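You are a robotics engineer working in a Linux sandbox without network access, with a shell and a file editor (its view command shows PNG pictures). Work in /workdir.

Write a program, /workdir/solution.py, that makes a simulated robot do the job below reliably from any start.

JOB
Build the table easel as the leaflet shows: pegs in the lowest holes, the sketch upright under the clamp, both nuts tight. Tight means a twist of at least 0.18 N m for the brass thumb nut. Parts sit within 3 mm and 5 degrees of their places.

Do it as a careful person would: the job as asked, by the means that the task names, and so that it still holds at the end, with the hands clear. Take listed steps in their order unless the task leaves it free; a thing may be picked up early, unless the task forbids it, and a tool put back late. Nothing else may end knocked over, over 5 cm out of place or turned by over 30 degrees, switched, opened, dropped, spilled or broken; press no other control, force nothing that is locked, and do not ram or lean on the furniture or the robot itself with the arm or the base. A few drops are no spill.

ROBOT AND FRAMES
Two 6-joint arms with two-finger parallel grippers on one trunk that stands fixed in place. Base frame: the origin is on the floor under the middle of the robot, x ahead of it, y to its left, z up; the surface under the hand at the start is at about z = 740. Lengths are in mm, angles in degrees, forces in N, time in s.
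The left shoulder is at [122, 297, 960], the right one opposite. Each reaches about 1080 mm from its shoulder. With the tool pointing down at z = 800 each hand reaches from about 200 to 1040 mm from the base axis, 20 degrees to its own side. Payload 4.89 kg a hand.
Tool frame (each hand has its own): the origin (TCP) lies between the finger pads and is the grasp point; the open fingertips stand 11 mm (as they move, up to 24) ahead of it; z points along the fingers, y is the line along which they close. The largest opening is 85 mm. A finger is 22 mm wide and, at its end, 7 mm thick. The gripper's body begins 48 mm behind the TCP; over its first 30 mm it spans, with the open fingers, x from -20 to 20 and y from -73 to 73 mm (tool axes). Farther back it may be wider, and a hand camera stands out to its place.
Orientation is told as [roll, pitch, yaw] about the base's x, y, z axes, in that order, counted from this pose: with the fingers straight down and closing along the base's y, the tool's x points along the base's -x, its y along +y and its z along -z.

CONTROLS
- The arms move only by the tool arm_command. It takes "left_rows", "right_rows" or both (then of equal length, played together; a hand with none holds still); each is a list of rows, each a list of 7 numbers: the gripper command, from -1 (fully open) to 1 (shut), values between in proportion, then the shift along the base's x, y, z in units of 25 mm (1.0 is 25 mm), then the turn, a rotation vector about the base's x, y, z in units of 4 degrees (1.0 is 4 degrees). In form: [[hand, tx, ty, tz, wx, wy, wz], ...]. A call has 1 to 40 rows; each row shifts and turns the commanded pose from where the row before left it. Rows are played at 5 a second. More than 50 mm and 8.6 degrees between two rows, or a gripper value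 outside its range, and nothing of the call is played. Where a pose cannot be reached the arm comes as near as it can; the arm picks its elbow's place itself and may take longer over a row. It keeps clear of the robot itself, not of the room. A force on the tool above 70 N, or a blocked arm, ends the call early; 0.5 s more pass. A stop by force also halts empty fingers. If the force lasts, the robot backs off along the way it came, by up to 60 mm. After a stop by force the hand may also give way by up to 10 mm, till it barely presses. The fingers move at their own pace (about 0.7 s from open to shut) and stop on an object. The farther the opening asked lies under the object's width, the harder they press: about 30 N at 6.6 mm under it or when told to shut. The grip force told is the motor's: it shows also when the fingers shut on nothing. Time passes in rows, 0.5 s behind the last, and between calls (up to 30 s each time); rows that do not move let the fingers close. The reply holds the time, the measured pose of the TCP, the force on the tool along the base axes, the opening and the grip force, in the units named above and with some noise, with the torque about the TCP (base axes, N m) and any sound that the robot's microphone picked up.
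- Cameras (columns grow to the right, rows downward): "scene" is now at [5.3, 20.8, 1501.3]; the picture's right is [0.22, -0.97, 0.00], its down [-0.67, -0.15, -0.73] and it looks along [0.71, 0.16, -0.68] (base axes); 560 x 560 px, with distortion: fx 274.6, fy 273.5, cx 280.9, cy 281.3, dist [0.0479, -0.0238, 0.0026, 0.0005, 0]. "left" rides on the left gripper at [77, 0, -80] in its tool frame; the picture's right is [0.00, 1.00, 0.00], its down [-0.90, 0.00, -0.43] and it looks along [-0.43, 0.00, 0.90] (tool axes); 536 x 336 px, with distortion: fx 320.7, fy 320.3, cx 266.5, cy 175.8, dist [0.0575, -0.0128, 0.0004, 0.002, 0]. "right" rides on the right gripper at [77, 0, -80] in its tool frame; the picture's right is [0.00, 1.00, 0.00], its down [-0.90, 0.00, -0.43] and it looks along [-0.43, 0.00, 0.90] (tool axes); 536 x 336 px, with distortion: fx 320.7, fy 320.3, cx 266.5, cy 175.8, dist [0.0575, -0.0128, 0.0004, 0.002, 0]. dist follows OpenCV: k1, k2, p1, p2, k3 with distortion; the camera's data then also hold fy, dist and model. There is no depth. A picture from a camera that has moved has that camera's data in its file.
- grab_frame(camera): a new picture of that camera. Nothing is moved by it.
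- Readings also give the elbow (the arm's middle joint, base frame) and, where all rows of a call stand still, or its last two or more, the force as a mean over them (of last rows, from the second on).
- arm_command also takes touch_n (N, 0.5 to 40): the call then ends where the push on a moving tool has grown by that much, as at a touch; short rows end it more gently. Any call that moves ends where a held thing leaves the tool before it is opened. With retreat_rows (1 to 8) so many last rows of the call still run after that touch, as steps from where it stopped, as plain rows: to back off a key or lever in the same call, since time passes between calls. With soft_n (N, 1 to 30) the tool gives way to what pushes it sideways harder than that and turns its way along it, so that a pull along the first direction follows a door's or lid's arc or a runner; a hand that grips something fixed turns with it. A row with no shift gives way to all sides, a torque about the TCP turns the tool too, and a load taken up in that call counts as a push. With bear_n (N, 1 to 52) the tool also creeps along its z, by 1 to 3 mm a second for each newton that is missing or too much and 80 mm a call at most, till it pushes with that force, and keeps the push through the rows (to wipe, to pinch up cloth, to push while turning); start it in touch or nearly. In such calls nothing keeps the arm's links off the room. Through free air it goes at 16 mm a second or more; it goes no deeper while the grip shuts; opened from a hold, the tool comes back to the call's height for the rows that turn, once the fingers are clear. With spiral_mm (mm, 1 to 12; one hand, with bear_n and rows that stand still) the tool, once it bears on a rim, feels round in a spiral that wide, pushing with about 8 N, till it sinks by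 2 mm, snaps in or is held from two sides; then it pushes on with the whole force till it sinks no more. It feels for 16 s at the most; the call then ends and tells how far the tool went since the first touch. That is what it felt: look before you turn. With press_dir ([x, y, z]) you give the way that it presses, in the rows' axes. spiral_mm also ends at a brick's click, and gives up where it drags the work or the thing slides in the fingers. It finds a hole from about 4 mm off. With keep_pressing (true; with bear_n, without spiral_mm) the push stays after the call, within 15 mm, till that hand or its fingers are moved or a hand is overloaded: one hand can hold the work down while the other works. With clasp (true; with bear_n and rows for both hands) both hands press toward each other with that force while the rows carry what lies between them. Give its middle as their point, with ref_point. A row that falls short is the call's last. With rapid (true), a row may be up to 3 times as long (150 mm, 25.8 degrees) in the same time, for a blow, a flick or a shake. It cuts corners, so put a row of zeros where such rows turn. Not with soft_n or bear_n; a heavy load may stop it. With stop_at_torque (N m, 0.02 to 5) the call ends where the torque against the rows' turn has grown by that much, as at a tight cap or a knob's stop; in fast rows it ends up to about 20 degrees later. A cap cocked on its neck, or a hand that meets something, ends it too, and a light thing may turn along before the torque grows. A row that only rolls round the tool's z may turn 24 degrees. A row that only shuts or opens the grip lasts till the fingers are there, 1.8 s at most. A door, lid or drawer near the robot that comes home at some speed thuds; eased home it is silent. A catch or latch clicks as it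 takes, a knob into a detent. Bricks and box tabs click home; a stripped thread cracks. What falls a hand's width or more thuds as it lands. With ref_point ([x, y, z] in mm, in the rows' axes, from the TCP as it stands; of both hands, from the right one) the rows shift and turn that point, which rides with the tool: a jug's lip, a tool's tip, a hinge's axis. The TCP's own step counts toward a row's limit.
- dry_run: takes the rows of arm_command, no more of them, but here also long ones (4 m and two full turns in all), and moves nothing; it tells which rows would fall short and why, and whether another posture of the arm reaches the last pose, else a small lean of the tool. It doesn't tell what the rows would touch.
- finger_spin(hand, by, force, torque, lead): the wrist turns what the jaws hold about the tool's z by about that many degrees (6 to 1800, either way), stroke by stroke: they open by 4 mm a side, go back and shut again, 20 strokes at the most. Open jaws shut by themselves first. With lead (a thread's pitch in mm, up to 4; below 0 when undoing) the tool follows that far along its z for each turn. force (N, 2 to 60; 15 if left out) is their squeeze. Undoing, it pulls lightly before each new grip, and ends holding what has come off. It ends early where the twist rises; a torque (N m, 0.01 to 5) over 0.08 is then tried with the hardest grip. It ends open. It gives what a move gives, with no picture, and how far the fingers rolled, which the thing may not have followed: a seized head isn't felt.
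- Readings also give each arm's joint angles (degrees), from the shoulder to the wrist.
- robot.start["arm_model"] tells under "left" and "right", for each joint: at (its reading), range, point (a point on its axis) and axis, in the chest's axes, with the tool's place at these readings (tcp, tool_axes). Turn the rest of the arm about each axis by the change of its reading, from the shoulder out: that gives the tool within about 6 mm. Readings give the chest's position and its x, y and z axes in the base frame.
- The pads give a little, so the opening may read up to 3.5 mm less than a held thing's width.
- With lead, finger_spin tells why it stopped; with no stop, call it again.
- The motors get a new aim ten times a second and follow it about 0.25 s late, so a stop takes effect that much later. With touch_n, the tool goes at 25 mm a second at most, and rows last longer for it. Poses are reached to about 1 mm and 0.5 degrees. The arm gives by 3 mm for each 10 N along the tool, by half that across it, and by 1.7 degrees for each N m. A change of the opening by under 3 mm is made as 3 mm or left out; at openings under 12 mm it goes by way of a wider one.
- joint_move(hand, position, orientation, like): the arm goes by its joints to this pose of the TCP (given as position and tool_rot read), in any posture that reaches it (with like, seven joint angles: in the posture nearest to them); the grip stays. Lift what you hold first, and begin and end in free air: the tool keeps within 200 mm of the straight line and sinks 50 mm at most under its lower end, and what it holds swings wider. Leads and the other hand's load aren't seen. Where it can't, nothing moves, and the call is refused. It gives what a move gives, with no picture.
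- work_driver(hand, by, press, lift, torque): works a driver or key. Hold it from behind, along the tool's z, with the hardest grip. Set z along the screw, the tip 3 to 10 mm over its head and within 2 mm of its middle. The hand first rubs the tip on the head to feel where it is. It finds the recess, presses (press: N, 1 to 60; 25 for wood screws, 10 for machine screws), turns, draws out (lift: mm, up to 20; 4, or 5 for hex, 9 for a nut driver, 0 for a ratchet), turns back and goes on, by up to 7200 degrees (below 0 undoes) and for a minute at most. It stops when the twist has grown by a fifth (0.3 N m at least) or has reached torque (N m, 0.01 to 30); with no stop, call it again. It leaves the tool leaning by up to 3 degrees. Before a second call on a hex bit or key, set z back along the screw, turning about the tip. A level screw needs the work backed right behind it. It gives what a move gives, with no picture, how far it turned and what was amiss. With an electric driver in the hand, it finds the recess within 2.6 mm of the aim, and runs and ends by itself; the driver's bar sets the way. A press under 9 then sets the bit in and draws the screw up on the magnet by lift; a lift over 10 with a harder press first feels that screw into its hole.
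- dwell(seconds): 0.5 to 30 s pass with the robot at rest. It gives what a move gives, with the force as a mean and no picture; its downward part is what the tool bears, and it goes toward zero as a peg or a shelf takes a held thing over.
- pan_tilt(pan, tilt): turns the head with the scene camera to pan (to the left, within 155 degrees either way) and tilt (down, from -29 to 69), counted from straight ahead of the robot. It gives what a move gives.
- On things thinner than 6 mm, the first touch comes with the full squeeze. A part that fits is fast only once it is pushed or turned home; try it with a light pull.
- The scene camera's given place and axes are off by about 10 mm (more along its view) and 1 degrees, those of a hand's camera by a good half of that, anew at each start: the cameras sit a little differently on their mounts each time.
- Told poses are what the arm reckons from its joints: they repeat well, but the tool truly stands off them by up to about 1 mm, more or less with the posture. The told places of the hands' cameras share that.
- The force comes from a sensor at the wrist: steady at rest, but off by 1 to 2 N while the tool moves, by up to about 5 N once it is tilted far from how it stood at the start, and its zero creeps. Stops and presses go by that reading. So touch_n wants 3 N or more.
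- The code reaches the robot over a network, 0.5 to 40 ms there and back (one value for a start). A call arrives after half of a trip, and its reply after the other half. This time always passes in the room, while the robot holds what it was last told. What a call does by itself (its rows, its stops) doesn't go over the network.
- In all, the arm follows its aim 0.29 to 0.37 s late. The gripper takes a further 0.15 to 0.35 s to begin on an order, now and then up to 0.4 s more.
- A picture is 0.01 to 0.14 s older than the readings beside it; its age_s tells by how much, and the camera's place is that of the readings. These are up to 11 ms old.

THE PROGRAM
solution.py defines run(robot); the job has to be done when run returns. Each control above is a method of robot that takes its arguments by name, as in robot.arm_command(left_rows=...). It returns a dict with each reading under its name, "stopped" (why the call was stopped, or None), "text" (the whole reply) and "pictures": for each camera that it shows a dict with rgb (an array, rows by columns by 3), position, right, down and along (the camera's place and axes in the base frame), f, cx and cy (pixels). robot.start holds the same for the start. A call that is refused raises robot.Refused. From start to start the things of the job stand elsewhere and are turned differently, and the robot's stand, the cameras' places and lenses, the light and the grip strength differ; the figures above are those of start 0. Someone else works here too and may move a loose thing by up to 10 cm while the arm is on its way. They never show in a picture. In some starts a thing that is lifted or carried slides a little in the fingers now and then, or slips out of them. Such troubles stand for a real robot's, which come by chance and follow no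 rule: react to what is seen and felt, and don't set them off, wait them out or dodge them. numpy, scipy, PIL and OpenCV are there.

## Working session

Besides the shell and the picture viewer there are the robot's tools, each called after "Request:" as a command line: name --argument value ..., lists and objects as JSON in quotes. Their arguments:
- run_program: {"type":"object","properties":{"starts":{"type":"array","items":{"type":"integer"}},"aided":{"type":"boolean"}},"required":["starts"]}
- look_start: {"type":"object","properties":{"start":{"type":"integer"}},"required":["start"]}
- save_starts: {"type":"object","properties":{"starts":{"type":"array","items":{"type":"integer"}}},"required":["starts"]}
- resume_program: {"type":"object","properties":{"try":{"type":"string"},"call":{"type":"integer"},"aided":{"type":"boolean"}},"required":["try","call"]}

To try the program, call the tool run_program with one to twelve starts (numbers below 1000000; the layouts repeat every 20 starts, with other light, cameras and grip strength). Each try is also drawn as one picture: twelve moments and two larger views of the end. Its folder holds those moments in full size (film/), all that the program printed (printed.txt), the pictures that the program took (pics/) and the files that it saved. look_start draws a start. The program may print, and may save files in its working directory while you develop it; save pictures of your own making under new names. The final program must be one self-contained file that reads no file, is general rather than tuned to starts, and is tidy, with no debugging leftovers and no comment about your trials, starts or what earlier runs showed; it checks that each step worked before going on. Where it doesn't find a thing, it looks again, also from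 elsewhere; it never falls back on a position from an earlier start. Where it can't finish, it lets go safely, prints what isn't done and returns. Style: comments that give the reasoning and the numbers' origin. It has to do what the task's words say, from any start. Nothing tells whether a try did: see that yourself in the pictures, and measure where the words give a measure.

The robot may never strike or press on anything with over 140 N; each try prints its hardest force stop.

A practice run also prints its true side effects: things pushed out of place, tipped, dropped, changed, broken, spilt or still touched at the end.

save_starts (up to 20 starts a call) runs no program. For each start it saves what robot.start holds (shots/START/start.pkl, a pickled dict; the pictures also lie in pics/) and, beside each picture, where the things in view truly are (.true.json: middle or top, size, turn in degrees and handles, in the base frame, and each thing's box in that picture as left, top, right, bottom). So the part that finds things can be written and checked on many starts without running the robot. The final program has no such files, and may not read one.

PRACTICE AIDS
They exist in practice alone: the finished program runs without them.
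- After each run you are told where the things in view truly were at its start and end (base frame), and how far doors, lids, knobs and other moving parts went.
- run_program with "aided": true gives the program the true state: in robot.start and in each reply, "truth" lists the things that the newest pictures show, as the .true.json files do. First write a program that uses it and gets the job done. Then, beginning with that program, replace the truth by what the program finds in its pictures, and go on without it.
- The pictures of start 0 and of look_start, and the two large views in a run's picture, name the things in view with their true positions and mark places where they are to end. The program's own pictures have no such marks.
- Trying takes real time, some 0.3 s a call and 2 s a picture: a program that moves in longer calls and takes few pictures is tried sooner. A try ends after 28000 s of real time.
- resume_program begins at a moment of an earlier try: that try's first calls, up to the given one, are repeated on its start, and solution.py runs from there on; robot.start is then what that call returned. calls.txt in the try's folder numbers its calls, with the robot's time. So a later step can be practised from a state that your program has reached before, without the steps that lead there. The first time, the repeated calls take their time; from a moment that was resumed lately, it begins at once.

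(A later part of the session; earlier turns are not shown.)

View /workdir/m0.png

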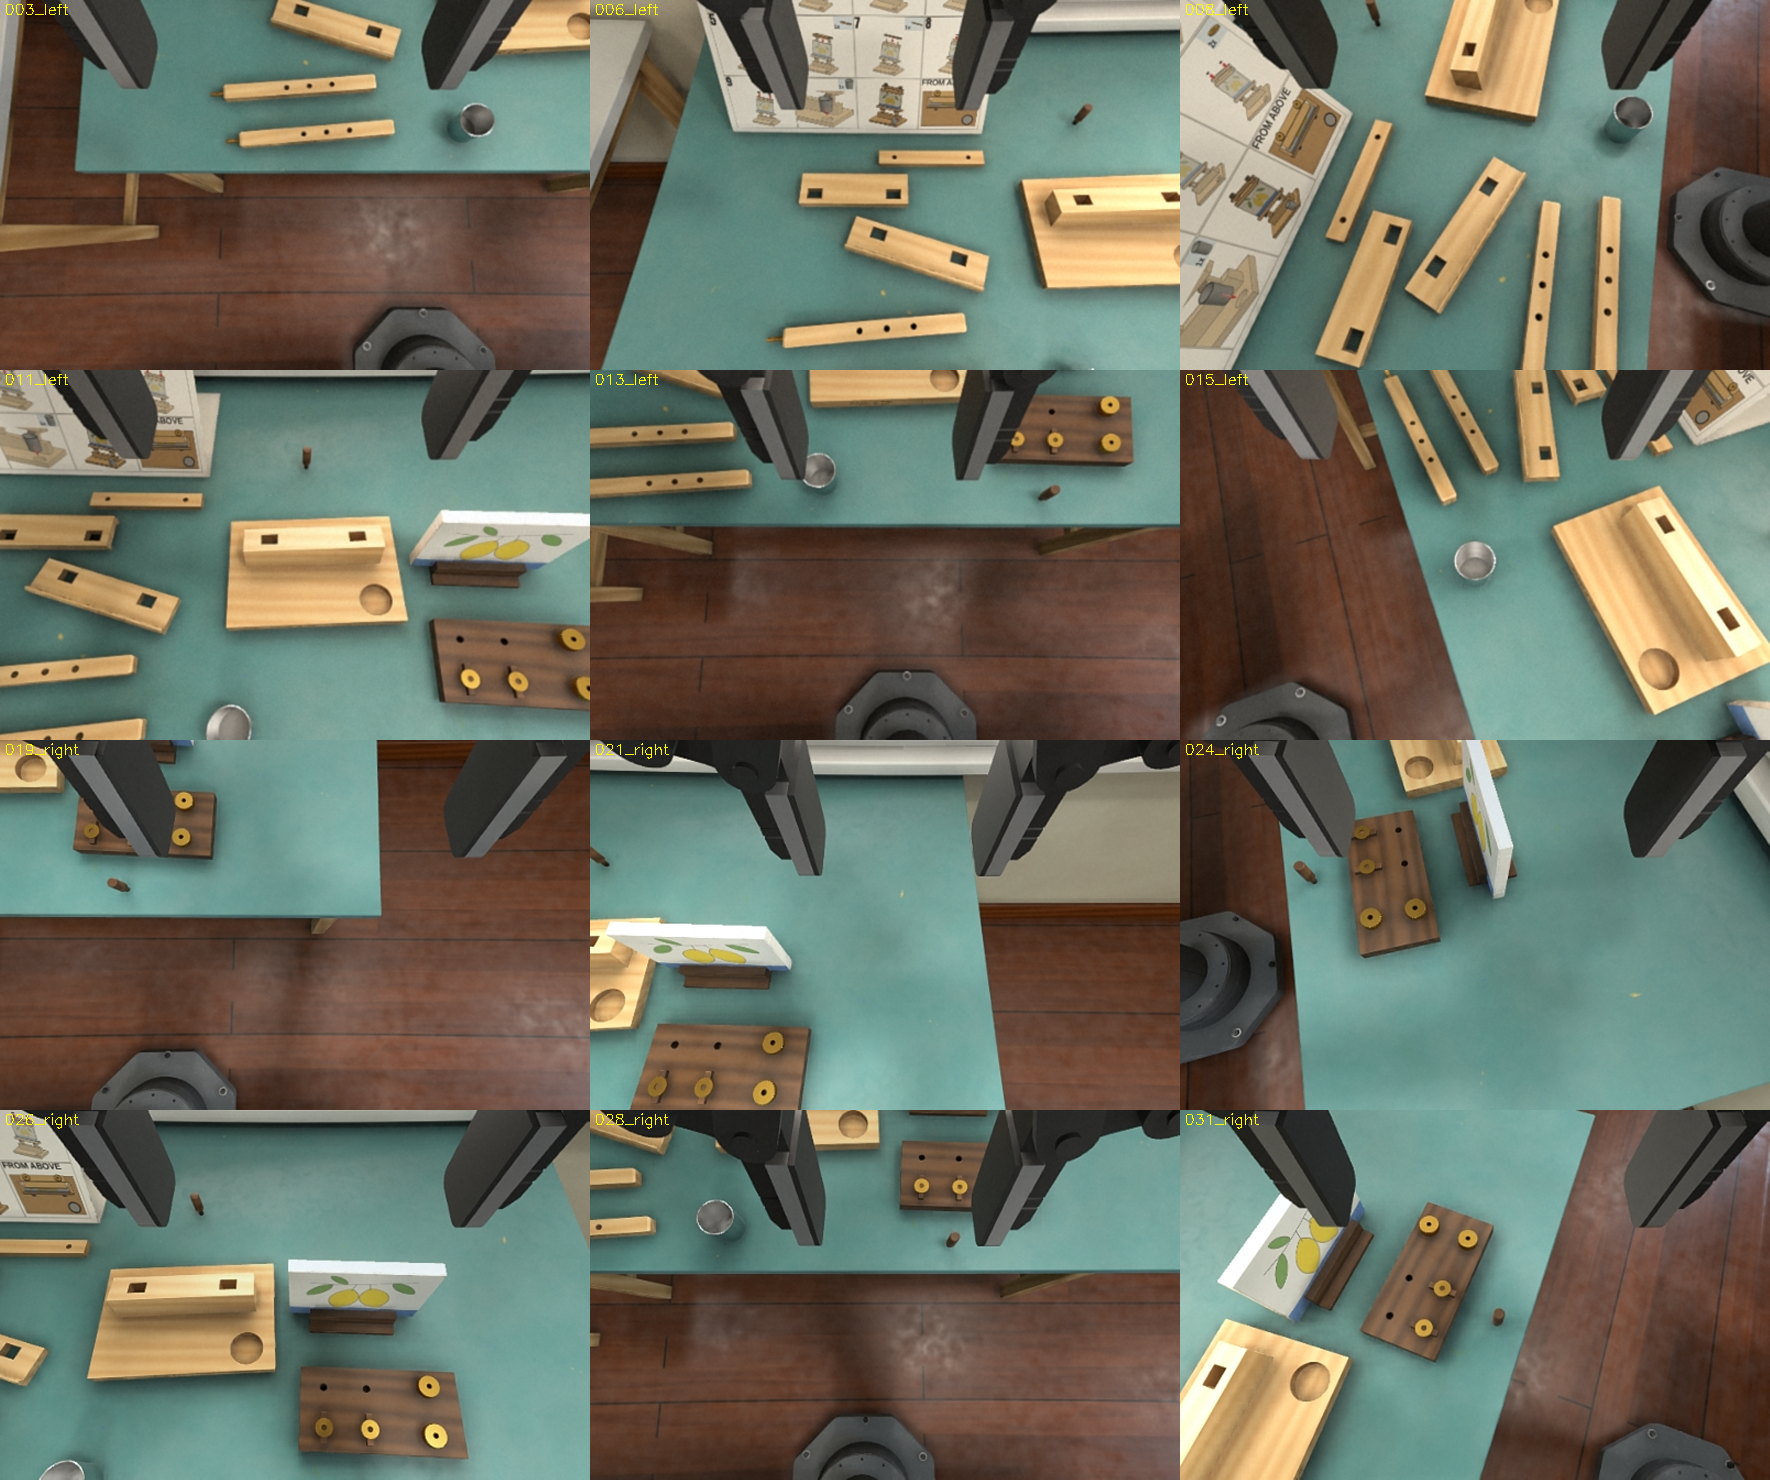

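```bash
cd /workdir/dev; cat >> offline.py <<'EOF'
def views(g,s):
    import numpy as np
    out=[]
    for d in pickle.load(open(glob.glob(f'/workdir/runs/01[45]_start{s}/survey.pkl')[0],'rb')):
        v=g['View'](dict(rgb=d['rgb'],f=d['f'][0],fy=d['f'][1],cx=d['c'][0],cy=d['c'][1],dist=d['dist'],position=d['told'][:3,3],right=d['told'][:3,0],down=d['told'][:3,1],along=d['told'][:3,2]))
        for k in ('blind','tool','width','side'): setattr(v,k,d[k])
        out.append(v)
    return out
EOF
cat > t_col.py <<'EOF'
from offline import *
from layouts import truth
g=load('x_common.py'); globals().update(g)
import collections
S=collections.defaultdict(list); tabs=[]
for s in range(20):
    tr=truth(s)
    for v in views(g,s):
        L=np.log(cv2.GaussianBlur(v.rgb.astype(np.float32),(0,0),.8)+4); f=np.dstack([L[...,0]-L[...,1],L[...,2]-L[...,1],L[...,1]])
        m=(f[...,0]<-.25)&~v.blind; ref=np.median(f[m],0); f-=ref; tabs.append(ref)
        S['table'].append(f[m][::200])
        for t in tr:
            T=shift(*t['centre'][:2],740)@rz(t['yaw']); n=t['name']
            pts={'easel base':[(x,-45,18) for x in(-80,-40,0,30)],'small parts block':[(20,0,20),(-40,15,20),(15,25,20)],'canvas clamp':[(0,0,18),(20,0,18)],'sketched canvas':[(70,0,130),(-70,0,130)]}.get(n)
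            if pts:
                uv=v.project(apply(T,pts)); uv=uv[v.shows(uv)].astype(int); S[n].append(f[uv[:,1],uv[:,0]])
            h={'ledge peg':35,'brass washer':30,'brass thumb nut':35,'steel water cup':50}.get(n)
            if h:
                uv=v.project(apply(T,[(0,0,h)]))
                if v.shows(uv,20)[0]:
                    x,y=uv[0].astype(int); p=f[y-12:y+13,x-12:x+13][~v.blind[y-12:y+13,x-12:x+13]]
                    k=np.argsort(p[:,1] if 'brass' in n else -p[:,0])[:{'ledge peg':40,'steel water cup':250}.get(n,60)]
                    S[n].append(np.median(p[k],0)[None])
print('ref',np.percentile(tabs,[0,50,100],0).T)
for k,a in S.items(): a=np.vstack(a); print(k,len(a),*np.percentile(a,[2,10,50,90,98],0).T)
EOF
python3 t_col.py
```

```text
ref [[nan nan nan]
 [nan nan nan]
 [nan nan nan]]
table 62527 [-0.06 -0.04  0.    0.03  0.04] [-0.03 -0.01  0.    0.01  0.02] [-0.5  -0.23 -0.    0.13  0.2 ]
easel base 498 [nan nan nan nan nan] [nan nan nan nan nan] [nan nan nan nan nan]
sketched canvas 150 [0.26 0.27 0.3  0.35 0.36] [-0.03 -0.02  0.03  0.09  0.12] [0.39 0.49 0.6  0.73 0.79]
canvas clamp 208 [nan nan nan nan nan] [nan nan nan nan nan] [nan nan nan nan nan]
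steel water cup 87 [0.32 0.33 0.35 0.37 0.38] [-0.04 -0.03 -0.    0.02  0.03] [-0.84 -0.63 -0.33 -0.09  0.06]
small parts block 330 [0.52 0.54 0.58 0.62 0.64] [-0.3  -0.27 -0.2  -0.15 -0.12] [-0.84 -0.69 -0.46 -0.28 -0.18]
ledge peg 170 [nan nan nan nan nan] [nan nan nan nan nan] [nan nan nan nan nan]
brass washer 194 [0.48 0.54 0.58 0.61 0.62] [-0.84 -0.81 -0.74 -0.7  -0.53] [-0.51 -0.38 -0.07  0.31  0.45]
brass thumb nut 181 [0.54 0.56 0.61 0.7  0.77] [-1.14 -1.06 -0.9  -0.81 -0.77] [-0.99 -0.86 -0.5  -0.05  0.2 ]
numpy/_core/fromnumeric.py:3860: RuntimeWarning: Mean of empty slice.
  return _methods._mean(a, axis=axis, dtype=dtype,
numpy/_core/_methods.py:136: RuntimeWarning: invalid value encountered in divide
  ret = um.true_divide(
```

```bash
cd /workdir/dev; sed -i 's/f\[...,0\]<-.25/f[...,0]<-.13/' t_col.py; python3 t_col.py
```

```text
ref [[-0.39 -0.27 -0.18]
 [-0.16 -0.1  -0.03]
 [ 4.5   4.87  5.12]]
table 90973 [-0.07 -0.04 -0.    0.04  0.09] [-0.04 -0.02  0.    0.01  0.02] [-0.56 -0.28  0.    0.14  0.21]
easel base 498 [0.38 0.46 0.52 0.55 0.56] [-0.39 -0.37 -0.32 -0.28 -0.25] [0.   0.11 0.29 0.4  0.46]
sketched canvas 150 [0.24 0.25 0.29 0.34 0.35] [-0.03 -0.02  0.02  0.09  0.12] [0.32 0.46 0.6  0.71 0.76]
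canvas clamp 208 [0.41 0.47 0.52 0.54 0.56] [-0.39 -0.38 -0.34 -0.29 -0.27] [-0.01  0.09  0.24  0.38  0.45]
steel water cup 87 [0.31 0.32 0.34 0.35 0.36] [-0.04 -0.03 -0.    0.02  0.03] [-0.85 -0.64 -0.37 -0.11  0.06]
small parts block 330 [0.5  0.52 0.56 0.61 0.63] [-0.3  -0.27 -0.2  -0.15 -0.13] [-0.85 -0.7  -0.48 -0.31 -0.23]
ledge peg 170 [0.49 0.51 0.55 0.6  0.63] [-0.37 -0.33 -0.26 -0.18 -0.15] [-1.16 -1.01 -0.74 -0.47 -0.38]
brass washer 194 [0.45 0.51 0.56 0.6  0.61] [-0.84 -0.81 -0.74 -0.7  -0.54] [-0.51 -0.38 -0.08  0.29  0.35]
brass thumb nut 181 [0.52 0.55 0.6  0.69 0.75] [-1.15 -1.06 -0.9  -0.81 -0.77] [-0.99 -0.88 -0.51 -0.05  0.2 ]
```

```bash
cd /workdir/dev; python3 - <<'EOF'
import re
s=open('p3_parts.py').read()
s=s[:s.index('SHAPES = {')]+'''def leaflet_shape():
    """A card that leans back by 32 degrees, and the foot plate behind it."""
    s = Shape()
    s.box((425, 2, 312), rx(-32) @ shift(0, 1, 156), skip=("+y",))
    s.solids.append((shift(0, 75, 2), np.array([212.0, 75.0, 2.0])))
    return s


def holder_shape():
    s = plain_shape((120, 70, 8))
    s.solids.append((shift(0, 0, 15), np.array([60.0, 16.0, 15.0])))
    return s


SHAPES = {
    "base": base_shape(),
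    "upright": upright_shape(),
    "peg": peg_shape(),
    "ledge": slider_shape(200),
    "canvas": plain_shape(CANVAS),
    "clamp": slider_shape(164),
    "rail": rail_shape(),
    "washer": turned_shape((0, 2, 21, 21), bore=6.4),
    "nut": turned_shape((0, 4, 14, 14), (4, 15, 25.6, 25.6), bore=6.0),
    "cup": cup_shape(),
    "block": plain_shape((200, 100, 20)),
    "holder": holder_shape(),
    "leaflet": leaflet_shape(),
}
'''
open('p3_parts.py','w').write(s)

s=open('p2_shapes.py').read()
s+='''

def corners(pose, half):
    return apply(pose, list(itertools.product(*[(-h, h) for h in half])))
'''
open('p2_shapes.py','w').write(s)

s=open('p4_fit.py').read()
s=s.replace('''        self.told = shift(*picture["position"])
        u, _, vt = np.linalg.svd(np.array([picture["right"], picture["down"], picture["along"]]).T)
        self.told[:3, :3] = u @ vt
        self.pose = self.told       # with the mount's error taken out, once that is known
        self.blind = np.zeros(self.rgb.shape[:2], bool)     # pixels that show the fingers
''','''        self.arm, self.tool, self.width = arm, arm.pose, arm.width
        self.hang()
''').replace('''    """A picture with its lens and the camera's told pose."""

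    def __init__(self, picture):''','''    """A hand camera's picture, with its lens and its pose."""

    def __init__(self, picture, arm):''').replace('''    def pixels(self, in_camera):''','''    def hang(self):
        """Set the pose by the arm's camera mount, and mark the pixels that show the fingers.
        The camera's told place strays from the told TCP by about 2 mm, whichever way the
        hand is turned. The fingers go by the TCP, so the camera is hung on that."""
        self.pose = self.tool @ self.arm.mount
        self.blind = self.covered([(self.tool @ T, half) for T, half in finger_boxes(self.width)], 3)

    def covered(self, solids, border):
        """The pixels that the boxes cover, with a border."""
        mask = np.zeros(self.rgb.shape[:2], np.uint8)
        for solid in solids:
            points = apply(inv(self.pose), corners(*solid))
            if points[:, 2].min() > 10:
                cv2.fillConvexPoly(mask, cv2.convexHull(self.pixels(points).astype(np.int32)), 1)
        return cv2.dilate(mask, np.ones((2 * border + 1,) * 2, np.uint8)) > 0

    def tints(self):
        """Logarithms of red over green, blue over green and green. A camera's colour cast
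        and gain only add a constant to each."""
        r, g, b = np.moveaxis(np.log(cv2.GaussianBlur(self.rgb.astype(np.float32), (0, 0), 0.8) + 4), 2, 0)
        return np.dstack([r - g, b - g, g])

    def pixels(self, in_camera):''')
open('p4_fit.py','w').write(s)

s=open('p5_arm.py').read()
s=s[:s.index('    def look(self):')]+'''    def look(self):
        return View(self.robot.grab_frame(camera=self.side)["pictures"][self.side], self)
'''
s=s.replace('''        self.mount = np.eye(4)          # the camera's true pose in its told frame
''','''        self.mount = CAMERA             # the camera's pose in the tool frame, until it is measured
        self.teal = None                # the tints of the table top in this camera
''')
open('p5_arm.py','w').write(s)
EOF
cat > p7_sight.py <<'EOF'


# ---------------------------------------------------------------------------
# Finding things: by colour in a plan of the table, then exactly by their edges.
# ---------------------------------------------------------------------------
TEAL, GREY, WOOD, DARK, BRASS, UNKNOWN = range(6)
ON_TABLE = (10, 10, 0.7, 1e-3, 1e-3, 5)     # how far a resting thing's pose may be off: mm, degrees

# Kind: colour, the heights it may lie at, and the ways it can rest. The first of each is
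# how the kit is laid out; the others count once the thing has fallen or is missed.
# Big things come first, as what they cover is left out of the search for the next.
LOOKS = {
    "base": (WOOD, [0], [shift()]),
    "leaflet": (GREY, [0], [shift()]),
    "canvas": (GREY, [8, 0], [shift(), rx(90), rx(-90)]),
    "block": (DARK, [0], [shift()]),
    "ledge": (WOOD, [0], [shift(), rx(173), rx(90), rx(-90)]),
    "clamp": (WOOD, [0], [shift(), FLIP, rx(90), rx(-90)]),
    "upright": (WOOD, [0], [ry(90) @ rz(90), ry(90)]),
    "rail": (WOOD, [0], [shift(), rx(90)]),
    "cup": (GREY, [0], [shift(), FLIP, ry(90)]),
    "nut": (BRASS, [20, 0], [shift(), FLIP]),
    "washer": (BRASS, [28, 19, 0], [shift()]),
    "peg": (DARK, [0, 18], [shift(), ry(90)]),
}


def colours(view):
    """Each pixel's colour class. Against the table top, the first two tints are about
    (0.32, 0) for white and steel, (0.52, -0.33) for beech, (0.56, -0.22) for walnut and
    (0.58, -0.8) for brass; beech is lighter than the table and walnut darker."""
    red, blue, light = np.moveaxis(view.tints() - view.arm.teal, 2, 0)
    warm = (red > 0.22) & (blue < -0.12)
    return np.select([view.blind, warm & (blue < -0.55), warm & (light > -0.15), warm, red > 0.18],
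                     [UNKNOWN, BRASS, WOOD, DARK, GREY], TEAL).astype(np.uint8)


def share(traces):
    """The share of the edge points that have a step within a pixel."""
    miss = np.concatenate([t.miss for t in traces])
    return (np.abs(miss) < 1).sum() / (len(miss) + 3)


def fit(views, shape, pose, pivot, sigma, screens=(), reaches=(8, 4, 2.5), groups=None):
    """Move a shape onto its edges, along and about the pivot's axes."""
    def at(x):
        return pivot @ twist(x) @ inv(pivot) @ pose

    x, _, traces = adjust([(v, shape, screens, groups) for v in views],
                          lambda x: [inv(v.pose) @ at(x) for v in views], sigma, reaches)
    return at(x), share(traces)


def figure(kind, rest):
    """A resting thing from above: its pose under the middle of its biggest solid's top,
    and that top's length, width and height."""
    if kind == "leaflet":       # it slopes, so only the strip along its foot is at one height
        return shift(0, -20, 0), 425, 40, 10
    solids = placed(SHAPES[kind], rest)
    floor = min(corners(*s)[:, 2].min() for s in solids)
    points = corners(*max(solids, key=lambda s: round(np.prod(s[1]))))
    length, width = np.ptp(points[:, :2], axis=0)
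    return moved(rest, [*-points[:, :2].mean(0), -floor]), length, width, points[:, 2].max() - floor


class Plan:
    """The table from above, pieced together from several views."""
    CELL = 2.0
    XS, YS = np.arange(300, 1260, CELL), np.arange(-760, 840, CELL)

    def __init__(self, views, table):
        self.views, self.table = views, table
        self.labels = [colours(v) for v in views]
        # The table top is the hull of the biggest teal patch; all beside it is left out.
        patches, n = ndimage.label(ndimage.binary_opening(self.layer(TEAL, 0) > 0.5, iterations=3))
        if not n:
            raise Trouble("the table is not in view")
        cells = np.argwhere(patches == 1 + np.bincount(patches.ravel())[1:].argmax())
        self.top = cv2.convexHull(cells.astype(np.int32))[:, 0] * self.CELL + [self.XS[0], self.YS[0]]
        for view, label in zip(views, self.labels):
            hits = view.at_height(np.indices(label.shape[::-1]).T, table)
            label[(inset(self.top, hits[:, :2]) < 0).reshape(label.shape)] = UNKNOWN

    def layer(self, colour, height):
        """For each cell at that height, the share of the views in which it has the colour."""
        coarse = [axis.reshape(-1, 8).mean(1) for axis in (self.XS, self.YS)]
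        grid = np.stack(np.meshgrid(*coarse, self.table + height, indexing="ij"), -1).reshape(-1, 3)
        votes, seen = 0.0, 0.0
        for view, label in zip(self.views, self.labels):
            uv = view.project(grid).astype(np.float32).reshape(len(coarse[0]), -1, 2)
            cells = cv2.remap(label, cv2.resize(uv, (len(self.YS), len(self.XS))), None, cv2.INTER_NEAREST,
                              borderValue=UNKNOWN)
            votes, seen = votes + (cells == colour), seen + (cells != UNKNOWN)
        return (votes / (seen + 0.2)).astype(np.float32)

    def search(self, colour, length, width, height):
        """The place where a patch of that size stands out best from a 6 mm band round it."""
        layer = self.layer(colour, height)
        space = min(3 + 0.12 * width, 8)
        sizes = [tuple(int((s + 2 * g) / self.CELL) | 1 for s in (width, length)) for g in (0, space, space + 6)]
        side = int(np.hypot(*layer.shape))
        best = -1, None
        for yaw in np.arange(0, 180, 4) if length > 1.3 * width else [0]:
            M = cv2.getRotationMatrix2D((layer.shape[1] / 2, layer.shape[0] / 2), -yaw, 1)
            M[:, 2] += (side - np.array(layer.shape[::-1])) / 2
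            turned = cv2.warpAffine(layer, M, (side, side))
            inner, middle, outer = (cv2.boxFilter(turned, -1, s, normalize=False) for s in sizes)
            areas = np.prod(sizes, axis=1)
            _, score, _, at = cv2.minMaxLoc(inner / float(areas[0]) - (outer - middle) / float(areas[2] - areas[1]))
            if score > best[0]:
                j, i = cv2.invertAffineTransform(M) @ [*at, 1]
                best = score, shift(self.XS[0] + i * self.CELL, self.YS[0] + j * self.CELL, self.table) @ rz(yaw)
        return best

    def candidates(self, kind, anywhere):
        """Likely poses of a thing, each with how well its colour patch stands out."""
        colour, heights, rests = LOOKS[kind]
        for lift, rest in itertools.product(*([heights, rests] if anywhere else [heights[:1], rests[:1]])):
            under, length, width, height = figure(kind, rest)
            score, place = self.search(colour, length, width, lift + height)
            for yaw in (0, 180) if length > 1.3 * width else [0]:
                yield score, place @ rz(yaw) @ shift(0, 0, lift), under

    def find(self, kind, screens, anywhere=False):
        """The best candidate's merit, from 0 to 1, and its pose."""
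        best = 0, None
        for score, place, under in self.candidates(kind, anywhere):
            if score > 0.15:
                pose, edges = fit(self.views, SHAPES[kind], place @ under, place, ON_TABLE, screens)
                best = max(best, (np.sqrt(score * edges), pose), key=lambda found: found[0])
        return best

    def strike_out(self, thing):
        """Leave out of further searches what a found thing accounts for."""
        for view, label in zip(self.views, self.labels):
            own = True if thing.kind in ("leaflet", "canvas", "cup") else label == LOOKS[thing.kind][0]
            label[view.covered(thing.solids(), 3) & own] = UNKNOWN


def inset(polygon, points):
    """How far each point lies inside a convex polygon that runs anticlockwise."""
    inward = unit(np.roll(polygon, -1, 0) - polygon)[:, ::-1] * [-1, 1]
    return (points @ inward.T - (polygon * inward).sum(1)).min(1)


def calibrate(arm, views, base, screens=()):
    """Measure the camera's mount and the base's pose together from views of the base, and
    in a second round also from the finger pads, which tie the camera to the TCP. Each view
    may be off by the arm's own error: 0.5 mm and 0.1 degrees. Returns the base's pose and
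    the share of its edges that were met."""
    for reaches in ((20, 14, 8, 4, 2.5), (5, 2.5, 2.5)):
        pads = [copy.copy(v) for v in views if len(reaches) == 3]
        for view in pads:
            view.blind = np.zeros_like(view.blind)

        def base_at(x):
            return base @ shift(*x[6:9]) @ rz(x[9])

        def poses(x):
            camera = arm.mount @ twist(x[:6])
            return [inv(v.tool @ twist(slip) @ camera) @ base_at(x)
                    for v, slip in zip(views, x[10:].reshape(-1, 6))] + [inv(camera)] * len(pads)

        sightings = [(v, SHAPES["base"], screens, None) for v in views]
        sightings += [(v, pad_shape(v.width), (), None) for v in pads]
        sigma = [5, 5, 8, 0.8, 0.8, 0.8, 10, 10, 1.5, 3] + [0.5, 0.5, 0.5, 0.1, 0.1, 0.1] * len(views)
        x, _, traces = adjust(sightings, poses, sigma, reaches)
        base, arm.mount = base_at(x), arm.mount @ twist(x[:6])
        for view in views:
            view.hang()
    return base, share(traces[:len(views)]), share(traces[len(views):])
EOF
sed -i 's/^import itertools/import copy\nimport itertools/' p1_geometry.py
python3 - <<'EOF'
s=open('offline.py').read()
s=s[:s.index('def views')]+'''def views(g,s,W):
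    out=[]
    for d in pickle.load(open(glob.glob(f'/workdir/runs/01[45]_start{s}/survey.pkl')[0],'rb')):
        a=W.arms[d['side']=='right']; a.pose,a.width=d['tool'],d['width']
        out.append(g['View'](dict(rgb=d['rgb'],f=d['f'][0],fy=d['f'][1],cx=d['c'][0],cy=d['c'][1],dist=d['dist']),a))
    return out
'''
open('offline.py','w').write(s)
EOF
cat > t_find.py <<'EOF'
from offline import *
from layouts import truth
import time
g=load('x_common.py'); globals().update(g)
NAME={'base':'easel base','ledge':'canvas ledge','canvas':'sketched canvas','clamp':'canvas clamp','rail':'top rail','cup':'steel water cup','upright':'easel upright','peg':'ledge peg','washer':'brass washer','nut':'brass thumb nut','block':'small parts block'}
for s in map(int,sys.argv[1:]):
    t0=time.time(); W=Room(FakeRobot(s)); V=views(g,s,W); tr=truth(s)
    for a in W.arms:
        t=np.vstack([v.tints()[~v.blind] for v in V if v.arm is a]); a.teal=np.median(t[t[:,0]<-.13],0)
    pl=Plan(V,740); c=list(pl.candidates('base',False)); zs=[]; line=''
    res=[]
    for _,place,under in c:
        r=[]
        for a in W.arms:
            a.mount=CAMERA; U=[v for v in V if v.arm is a]; [v.hang() for v in U]
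            r.append((*calibrate(a,U,place@under),a.mount))
        res.append(r)
    r=max(res,key=lambda r:r[0][1]+r[1][1]); wrong=min(res,key=lambda r:r[0][1]+r[1][1])
    for a,q,w in zip(W.arms,r,wrong):
        a.mount=q[3]; print(s,a.side[0],untwist(inv(CAMERA)@a.mount),q[0][:3,3].round(1),'%.2f %.2f (%.2f)'%(q[1],q[2],w[1]))
    [v.hang() for v in V]; W.table=(r[0][0][2,3]+r[1][0][2,3])/2
    pl=Plan(V,W.table)
    for k in LOOKS:
        for i in range(1+(k in('upright','nut','washer','peg'))):
            m,T=pl.find(k,W.solids())
            if T is None: line+=f' {k}:NONE'; continue
            t=Thing(k,T); W.things.append(t); pl.strike_out(t)
            if k=='leaflet': line+=' leaf:%.2f(%d,%d,%d)'%(m,*T[:2,3],heading(T[:3,0])); continue
            c=apply(T,(t.hull().min(0)+t.hull().max(0))/2); o=min((o for o in tr if o['name']==NAME[k]),key=lambda o:np.hypot(*(c[:2]-o['centre'][:2])))
            e=np.hypot(*(c[:2]-o['centre'][:2])); dy=abs(wrap(heading(T[:3,0])-o['yaw'])) if k in('base','ledge','clamp','canvas') else 0
            line+=' %s:%.2f/%.0f%s'%(k[:3],m,e,'!yaw' if dy>3 else '')
    print('  ',line,'edge %d'%pl.top[:,0].min(),'%.0fs'%(time.time()-t0))
    pickle.dump(dict(top=pl.top,things=[(t.kind,t.pose) for t in W.things]),open(f'lay{s}.pkl','wb'))
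EOF
sed -i 's/^FIXL=twist/FIXL=CAMERA@twist/; s/^FIXR=twist/FIXR=CAMERA@twist/' x_common.py
python3 t_find.py 4 0
```

```text
4 l [-1.07 -3.34  4.02 -0.34 -0.19 -0.25] [846.9  63.9 740.6] 0.96 0.60 (0.64)
4 r [ 4.38  3.73  6.7  -0.27 -0.03 -0.12] [845.1  64.7 739.5] 0.91 0.76 (0.64)
    bas:0.79/1 leaf:0.57(1018,444,-90) can:0.66/1!yaw blo:0.80/1 led:0.85/1 cla:0.87/0 upr:0.87/1 upr:0.85/0 rai:0.79/0 cup:0.88/1 nut:0.59/129 nut:0.56/75 was:0.61/75 was:0.61/90 peg:0.75/1 peg:0.41/238 edge 576 8s
0 l [ 0.06 -6.08  8.22  0.34  0.45 -0.15] [751.5 100.3 738.9] 0.97 0.69 (0.58)
0 r [-2.72 -0.33 -2.11 -0.18  0.05 -0.23] [751.6 100.3 740.7] 0.90 0.80 (0.55)
    bas:0.88/1 leaf:0.29(1025,541,-84) can:0.66/0!yaw blo:0.84/1 led:0.84/1 cla:0.85/1 upr:0.90/1 upr:0.88/1 rai:0.85/2 cup:0.89/0 nut:0.87/0 nut:0.86/1 was:0.90/1 was:0.86/0 peg:0.67/678 peg:0.84/1 edge 430 8s
```

```bash
cd /workdir/dev; cat > t_lab.py <<'EOF'
from offline import *
from mont import mont
g=load('x_common.py'); globals().update(g)
ims=[]
for spec in sys.argv[1:]:
    s,i=map(int,spec.split(':')); W=Room(FakeRobot(s)); V=views(g,s,W)
    for a in W.arms:
        t=np.vstack([v.tints()[~v.blind] for v in V if v.arm is a]); a.teal=np.median(t[t[:,0]<-.13],0)
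    pal=np.array([(120,130,60),(230,230,230),(80,160,230),(30,30,130),(0,255,255),(0,0,0)],np.uint8)
    im=V[i].rgb[:,:,::-1].copy()
    for k,T in pickle.load(open(f'lay{s}.pkl','rb'))['things']:
        if k in('leaflet','peg','nut','washer'):
            for p in V[i].project(apply(T,Thing(k,T).hull())): cv2.circle(im,tuple(int(c) for c in np.clip(p,-99,999)),1,(255,0,255),-1)
    ims+=[im,pal[colours(V[i])]]
mont(ims,'/workdir/m0.png',4,.8)
EOF
python3 t_lab.py 4:3 4:9 0:1 0:2
```

```text
(no output)
```

View /workdir/m0.png

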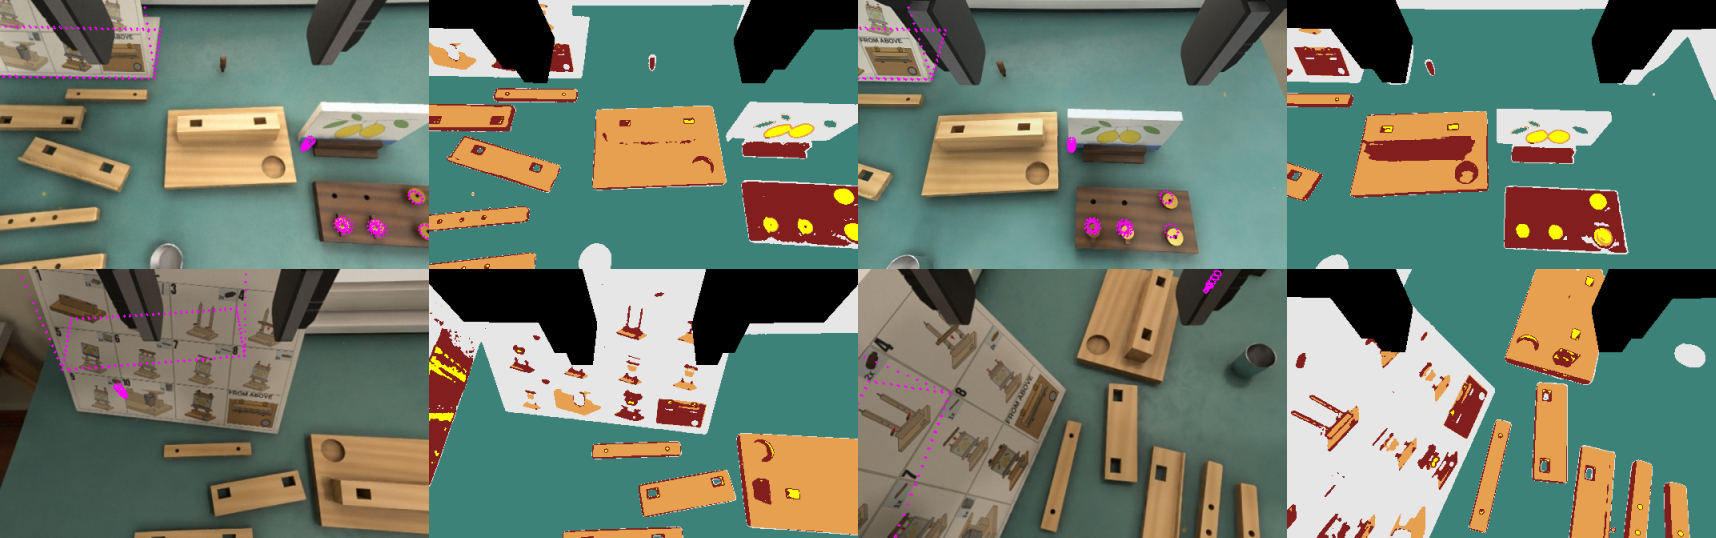

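```bash
cd /workdir/dev; python3 - <<'EOF'
s=open('p7_sight.py').read()
s=s.replace("warm = (red > 0.22) & (blue < -0.12)","warm = (red > 0.2) & (blue < -0.22 * red)")
s=s.replace("self.layer(TEAL, 0) > 0.5","self.layer({TEAL: 1}, 0) > 0.5")
s=s.replace('''    def layer(self, colour, height):
        """For each cell at that height, the share of the views in which it has the colour."""
''','''    def layer(self, worth, height):
        """For each cell at that height, the mean worth of the colours that the views show."""
        worth = np.array([worth.get(colour, 0) for colour in range(UNKNOWN + 1)], np.float32)
''').replace("votes + (cells == colour)","votes + worth[cells]")
a=s.index("    def search(self"); b=s.index("    def strike_out")
s=s[:a]+'''    def search(self, colour, length, width, height):
        """Up to four places where a patch of that colour and size stands out from a 6 mm band
        round it, each with a score that is 1 for a full patch on the bare table."""
        layer = self.layer({TEAL: -0.5, DARK: -0.5 * (colour == BRASS), colour: 0.5}, height)
        space = min(2 + 0.1 * width, 8)
        sizes = [tuple(int((s + 2 * g) / self.CELL) | 1 for s in (width, length)) for g in (0, space, space + 6)]
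        areas = np.prod(sizes, axis=1).astype(np.float32)
        side = int(np.hypot(*layer.shape))
        peaks = []
        for yaw in np.arange(0, 180, 4) if length > 1.3 * width else [0]:
            M = cv2.getRotationMatrix2D((layer.shape[1] / 2, layer.shape[0] / 2), -yaw, 1)
            M[:, 2] += (side - np.array(layer.shape[::-1])) / 2
            turned = cv2.warpAffine(layer, M, (side, side))
            inner, middle, outer = (cv2.boxFilter(turned, -1, s, normalize=False) for s in sizes)
            scores = inner / areas[0] - (outer - middle) / (areas[2] - areas[1])
            for _ in range(4):
                _, score, _, at = cv2.minMaxLoc(scores)
                cv2.circle(scores, at, sizes[1][0], -1, -1)
                j, i = cv2.invertAffineTransform(M) @ [*at, 1]
                peaks.append((score, shift(self.XS[0] + i * self.CELL, self.YS[0] + j * self.CELL, self.table) @ rz(yaw)))
        peaks.sort(key=lambda peak: -peak[0])
        kept = []
        for score, place in peaks:
            if score > max(0.12, 0.75 * peaks[0][0]) and all(gap(place, other)[0] > 0.5 * length for _, other in kept):
                kept.append((score, place))
        return kept[:4]

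    def candidates(self, kind, anywhere):
        """Likely poses of a thing: the patch's score and place, and the pose under it."""
        colour, heights, rests = LOOKS[kind]
        for lift, rest in itertools.product(*([heights, rests] if anywhere else [heights[:1], rests[:1]])):
            under, length, width, height = figure(kind, rest)
            for score, place in self.search(colour, length, width, lift + height):
                for yaw in (0, 180) if length > 1.3 * width else [0]:
                    yield score, place @ rz(yaw) @ shift(0, 0, lift), under

    def find(self, kind, screens, anywhere=False):
        """The best candidate's merit, from 0 to 1, and its pose."""
        best = 0, None
        for score, place, under in self.candidates(kind, anywhere):
            pose, edges = fit(self.views, SHAPES[kind], place @ under, place, ON_TABLE, screens)
            merit = np.sqrt(score * edges) + (0.2 * sketch_seen(self.views, pose) if kind == "canvas" else 0)
            best = max(best, (merit, pose), key=lambda found: found[0])
        return best

'''+s[b:]
s=s.replace('''def figure(kind, rest):''','''def sketch_seen(views, pose):
    """From -1 to 1: whether the canvas's front shows the yellow lemons over the blue band.
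    Its edges look the same from all sides, so this tells its front and its top."""
    votes = []
    for view in views:
        if unit(apply(inv(pose), view.pose[:3, 3]))[1] < -0.2:
            blue = view.tints()[..., 1] - view.arm.teal[1]
            for xs, z, low, high in (((-35, -20, 15, 30), 52, -9, -0.4), ((-80, -70, 70, 80), 9, 0.15, 9)):
                uv = view.project(apply(pose, [(x, -8, z) for x in xs]))
                votes += [low < blue[int(v), int(u)] < high for u, v in uv[view.shows(uv)]]
    return (2 * sum(votes) - len(votes)) / (len(votes) + 2)


def figure(kind, rest):''')
s=s.replace('''    length, width = np.ptp(points[:, :2], axis=0)
''','''    length, width = np.ptp(points[:, :2], axis=0)
    if kind in ROUND and abs(rest[2, 2]) > 0.9:     # from the inscribed square to one of equal area
        length = width = 1.26 * width
''')
open('p7_sight.py','w').write(s)
s=open('p3_parts.py').read()
s=s.replace('FLIP = rx(180)\n','FLIP = rx(180)\nROUND = ("peg", "washer", "nut", "cup")\n')
open('p3_parts.py','w').write(s)
s=open('t_find.py').read()
s=s.replace("pl.strike_out(t)\n","pl.strike_out(t)\n            if k=='canvas': line+=' sk%.2f/%.2f'%(sketch_seen(V,T),sketch_seen(V,T@rz(180))); h=Thing('holder',moved(T,(0,0,-8))); W.things.append(h); pl.strike_out(h)\n")
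s=s.replace("tr=truth(s)","tr=truth(s)+[dict(name='ledge peg',centre=c) for c in {4:[(1038,72)],15:[(989,-20)]}.get(s,[])]")
s=s.replace("print(s,a.side[0],untwist(inv(CAMERA)@a.mount),q[0][:3,3].round(1),'%.2f %.2f (%.2f)'%(q[1],q[2],w[1]))","line+=' [z%.1f %.2f %.2f (%.2f)]'%(q[0][2,3]-740,q[1],q[2],w[1])").replace("print('  ',line","print(s,line")
open('t_find.py','w').write(s)
s=open('p7_sight.py').read()
s=s.replace('''own = True if thing.kind in ("leaflet", "canvas", "cup") else label''','''own = True if thing.kind in ("leaflet", "canvas", "holder", "cup") else label''')
open('p7_sight.py','w').write(s)
EOF
export OMP_NUM_THREADS=1; (python3 t_find.py 0 1 2 3 4 5 6 7 8 9 > /tmp/a.txt 2>&1 & python3 t_find.py 10 11 12 13 14 15 16 17 18 19 > /tmp/b.txt 2>&1; wait); cat /tmp/a.txt /tmp/b.txt | sed 's/0\.\([0-9][0-9]\)/.\1/g'
```

```text
0  [z-1.1 .97 .69 (.58)] [z0.7 .90 .80 (.55)] bas:.89/1 leaf:.55(865,488,-96) sk.94/.00 can:.80/0 blo:.91/1 led:.86/1 cla:.88/1 upr:.88/1 upr:.86/1 rai:.85/2 cup:.88/0 nut:.67/0 nut:.66/1 was:.64/1 was:.61/0 peg:.81/1 peg:.77/0 edge 430 11s
1  [z3.8 .84 .42 (.52)] [z-1.1 .93 .66 (.61)] bas:.83/2 leaf:.63(1026,295,-91) sk.92/.00 can:.80/1 blo:.88/1 led:.84/1 cla:.80/1 upr:.77/1 upr:.77/1 rai:.79/1 cup:.79/2 nut:.66/1 nut:.63/2 was:.66/2 was:.63/1 peg:.71/1 peg:.66/1 edge 576 11s
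2  [z-0.4 .95 .71 (.59)] [z0.7 .94 .61 (.63)] bas:.88/0 leaf:.59(976,341,-94) sk.91/.00 can:.84/0 blo:.91/0 led:.91/1 cla:.89/0 upr:.85/1 upr:.84/1 rai:.87/1 cup:.89/1 nut:.69/1 nut:.69/1 was:.67/1 was:.66/1 peg:.77/0 peg:.74/1 edge 528 10s
3  [z1.0 .97 .84 (.58)] [z-2.2 .98 .62 (.68)] bas:.89/1 leaf:.54(892,314,-89) sk.93/.00 can:.87/1 blo:.86/1 led:.88/2 cla:.87/1 upr:.82/1 upr:.83/1 rai:.82/1 cup:.91/3 nut:.62/1 nut:.62/2 was:.65/1 was:.63/1 peg:.75/1 peg:.71/1 edge 480 10s
4  [z0.6 .96 .60 (.64)] [z-0.5 .91 .76 (.64)] bas:.81/1 leaf:.59(1018,444,-90) sk.83/.00 can:.79/1 blo:.84/1 led:.86/1 cla:.88/0 upr:.82/0 upr:.84/1 rai:.78/0 cup:.87/1 nut:.63/1 nut:.60/1 was:.64/2 was:.61/2 peg:.70/1 peg:.70/2 edge 576 11s
5  [z0.4 .97 .81 (.59)] [z0.2 .94 .78 (.65)] bas:.87/0 leaf:.56(925,438,-97) sk.90/.00 can:.85/0 blo:.92/0 led:.89/0 cla:.89/0 upr:.87/0 upr:.84/1 rai:.83/2 cup:.90/1 nut:.66/1 nut:.64/1 was:.70/1 was:.70/1 peg:.75/1 peg:.71/1 edge 480 9s
6  [z1.6 .98 .45 (.61)] [z0.8 .94 .51 (.63)] bas:.88/0 leaf:.61(952,350,-84) sk.92/.00 can:.85/0 blo:.89/1 led:.89/0 cla:.84/0 upr:.84/0 upr:.83/0 rai:.81/1 cup:.82/0 nut:.69/1 nut:.69/1 was:.65/1 was:.62/1 peg:.76/1 peg:.74/2 edge 528 10s
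7  [z1.5 .97 .79 (.60)] [z1.7 .93 .80 (.62)] bas:.92/0 leaf:.57(879,241,-84) sk.87/-.80 can:.83/1 blo:.90/1 led:.88/1 cla:.90/1 upr:.89/0 upr:.88/1 rai:.88/1 cup:.84/0 nut:.67/0 nut:.65/0 was:.67/0 was:.61/1 peg:.77/1 peg:.74/1 edge 428 10s
8  [z1.0 .95 .59 (.65)] [z1.6 .94 .77 (.53)] bas:.90/0 leaf:.57(880,215,-97) sk.75/.00 can:.82/1 blo:.91/1 led:.85/1 cla:.90/0 upr:.88/1 upr:.84/1 rai:.87/0 cup:.87/1 nut:.67/0 nut:.65/1 was:.67/0 was:.66/1 peg:.76/1 peg:.73/1 edge 432 10s
9  [z2.2 .99 .74 (.57)] [z2.7 .93 .45 (.56)] bas:.91/0 leaf:.55(900,486,-93) sk.95/.00 can:.78/0 blo:.83/1 led:.82/1 cla:.91/1 upr:.86/1 upr:.85/0 rai:.86/2 cup:.81/1 nut:.60/1 nut:.57/1 was:.61/0 was:.61/1 peg:.73/0 peg:.69/0 edge 480 10s
10  [z-0.1 .98 .71 (.61)] [z-0.6 .98 .74 (.69)] bas:.88/0 leaf:.57(893,460,-84) sk.90/.00 can:.87/1 blo:.91/0 led:.87/1 cla:.91/1 upr:.86/1 upr:.80/0 rai:.83/0 cup:.90/0 nut:.68/0 nut:.67/0 was:.68/0 was:.68/1 peg:.74/1 peg:.73/1 edge 480 11s
11  [z-0.5 .94 .61 (.58)] [z-0.2 .99 .79 (.70)] bas:.80/0 leaf:.52(933,408,-98) sk.83/.00 can:.85/0 blo:.85/1 led:.72/3 cla:.71/3 upr:.73/3 upr:.73/2 rai:.73/1 cup:.83/1 nut:.59/1 nut:.56/0 was:.64/1 was:.64/0 peg:.65/2 peg:.64/1 edge 480 11s
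12  [z-1.8 .96 .62 (.58)] [z-1.0 .93 .61 (.60)] bas:.87/0 leaf:.50(809,413,-92) sk.93/.00 can:.84/0 blo:.89/0 led:.89/0 cla:.82/0 upr:.87/1 upr:.80/1 rai:.82/1 cup:.86/1 nut:.64/0 nut:.62/0 was:.68/1 was:.67/0 peg:.74/1 peg:.66/1 edge 380 11s
13  [z0.4 .95 .56 (.53)] [z2.4 .94 .58 (.61)] bas:.87/0 leaf:.62(975,364,-87) sk.88/.00 can:.78/2 blo:.81/1 led:.91/1 cla:.89/1 upr:.85/0 upr:.84/0 rai:.85/1 cup:.86/0 nut:.56/2 nut:.54/1 was:.63/0 was:.34/407 peg:.70/2 peg:.67/2 edge 528 11s
14  [z2.0 .92 .46 (.57)] [z1.7 .91 .82 (.64)] bas:.88/0 leaf:.58(820,241,-95) sk.83/-.80 can:.75/1 blo:.93/1 led:.85/1 cla:.86/1 upr:.83/1 upr:.83/2 rai:.86/1 cup:.81/1 nut:.68/1 nut:.67/1 was:.71/0 was:.69/0 peg:.68/0 peg:.63/1 edge 382 11s
15  [z1.0 .96 .81 (.61)] [z0.1 .91 .54 (.64)] bas:.89/1 leaf:.56(901,472,-100) sk.89/.00 can:.81/1 blo:.78/1 led:.87/1 cla:.88/1 upr:.83/1 upr:.88/2 rai:.83/1 cup:.80/3 nut:.62/2 nut:.55/2 was:.61/2 was:.57/2 peg:.67/1 peg:.61/2 edge 478 10s
16  [z0.3 .97 .75 (.51)] [z-0.1 .97 .51 (.61)] bas:.90/1 leaf:.56(869,279,-101) sk.93/.00 can:.86/0 blo:.84/1 led:.87/0 cla:.88/0 upr:.86/1 upr:.87/0 rai:.83/0 cup:.84/2 nut:.63/1 nut:.61/0 was:.68/1 was:.67/1 peg:.77/1 peg:.74/1 edge 430 10s
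17  [z-0.2 .96 .71 (.69)] [z1.8 .94 .79 (.61)] bas:.90/1 leaf:.55(927,250,-93) sk.89/.00 can:.88/0 blo:.88/0 led:.89/0 cla:.89/0 upr:.87/1 upr:.84/1 rai:.87/1 cup:.88/0 nut:.68/0 nut:.66/0 was:.66/0 was:.63/0 peg:.79/0 peg:.75/1 edge 480 10s
18  [z1.3 .94 .81 (.56)] [z1.7 .84 .73 (.59)] bas:.80/1 leaf:.53(931,447,-100) sk.95/.00 can:.68/3 blo:.70/1 led:.89/0 cla:.89/1 upr:.83/1 upr:.82/1 rai:.83/1 cup:.71/2 nut:.49/3 nut:.45/134 was:.49/2 was:.42/281 peg:.73/0 peg:.63/0 edge 478 10s
19  [z1.5 .98 .81 (.62)] [z1.1 .90 .56 (.66)] bas:.91/0 leaf:.57(860,326,-85) sk.89/.00 can:.83/0 blo:.86/1 led:.88/0 cla:.89/0 upr:.89/1 upr:.88/0 rai:.83/0 cup:.86/1 nut:.65/1 nut:.62/1 was:.66/1 was:.32/557 peg:.72/1 peg:.70/0 edge 430 10s
```

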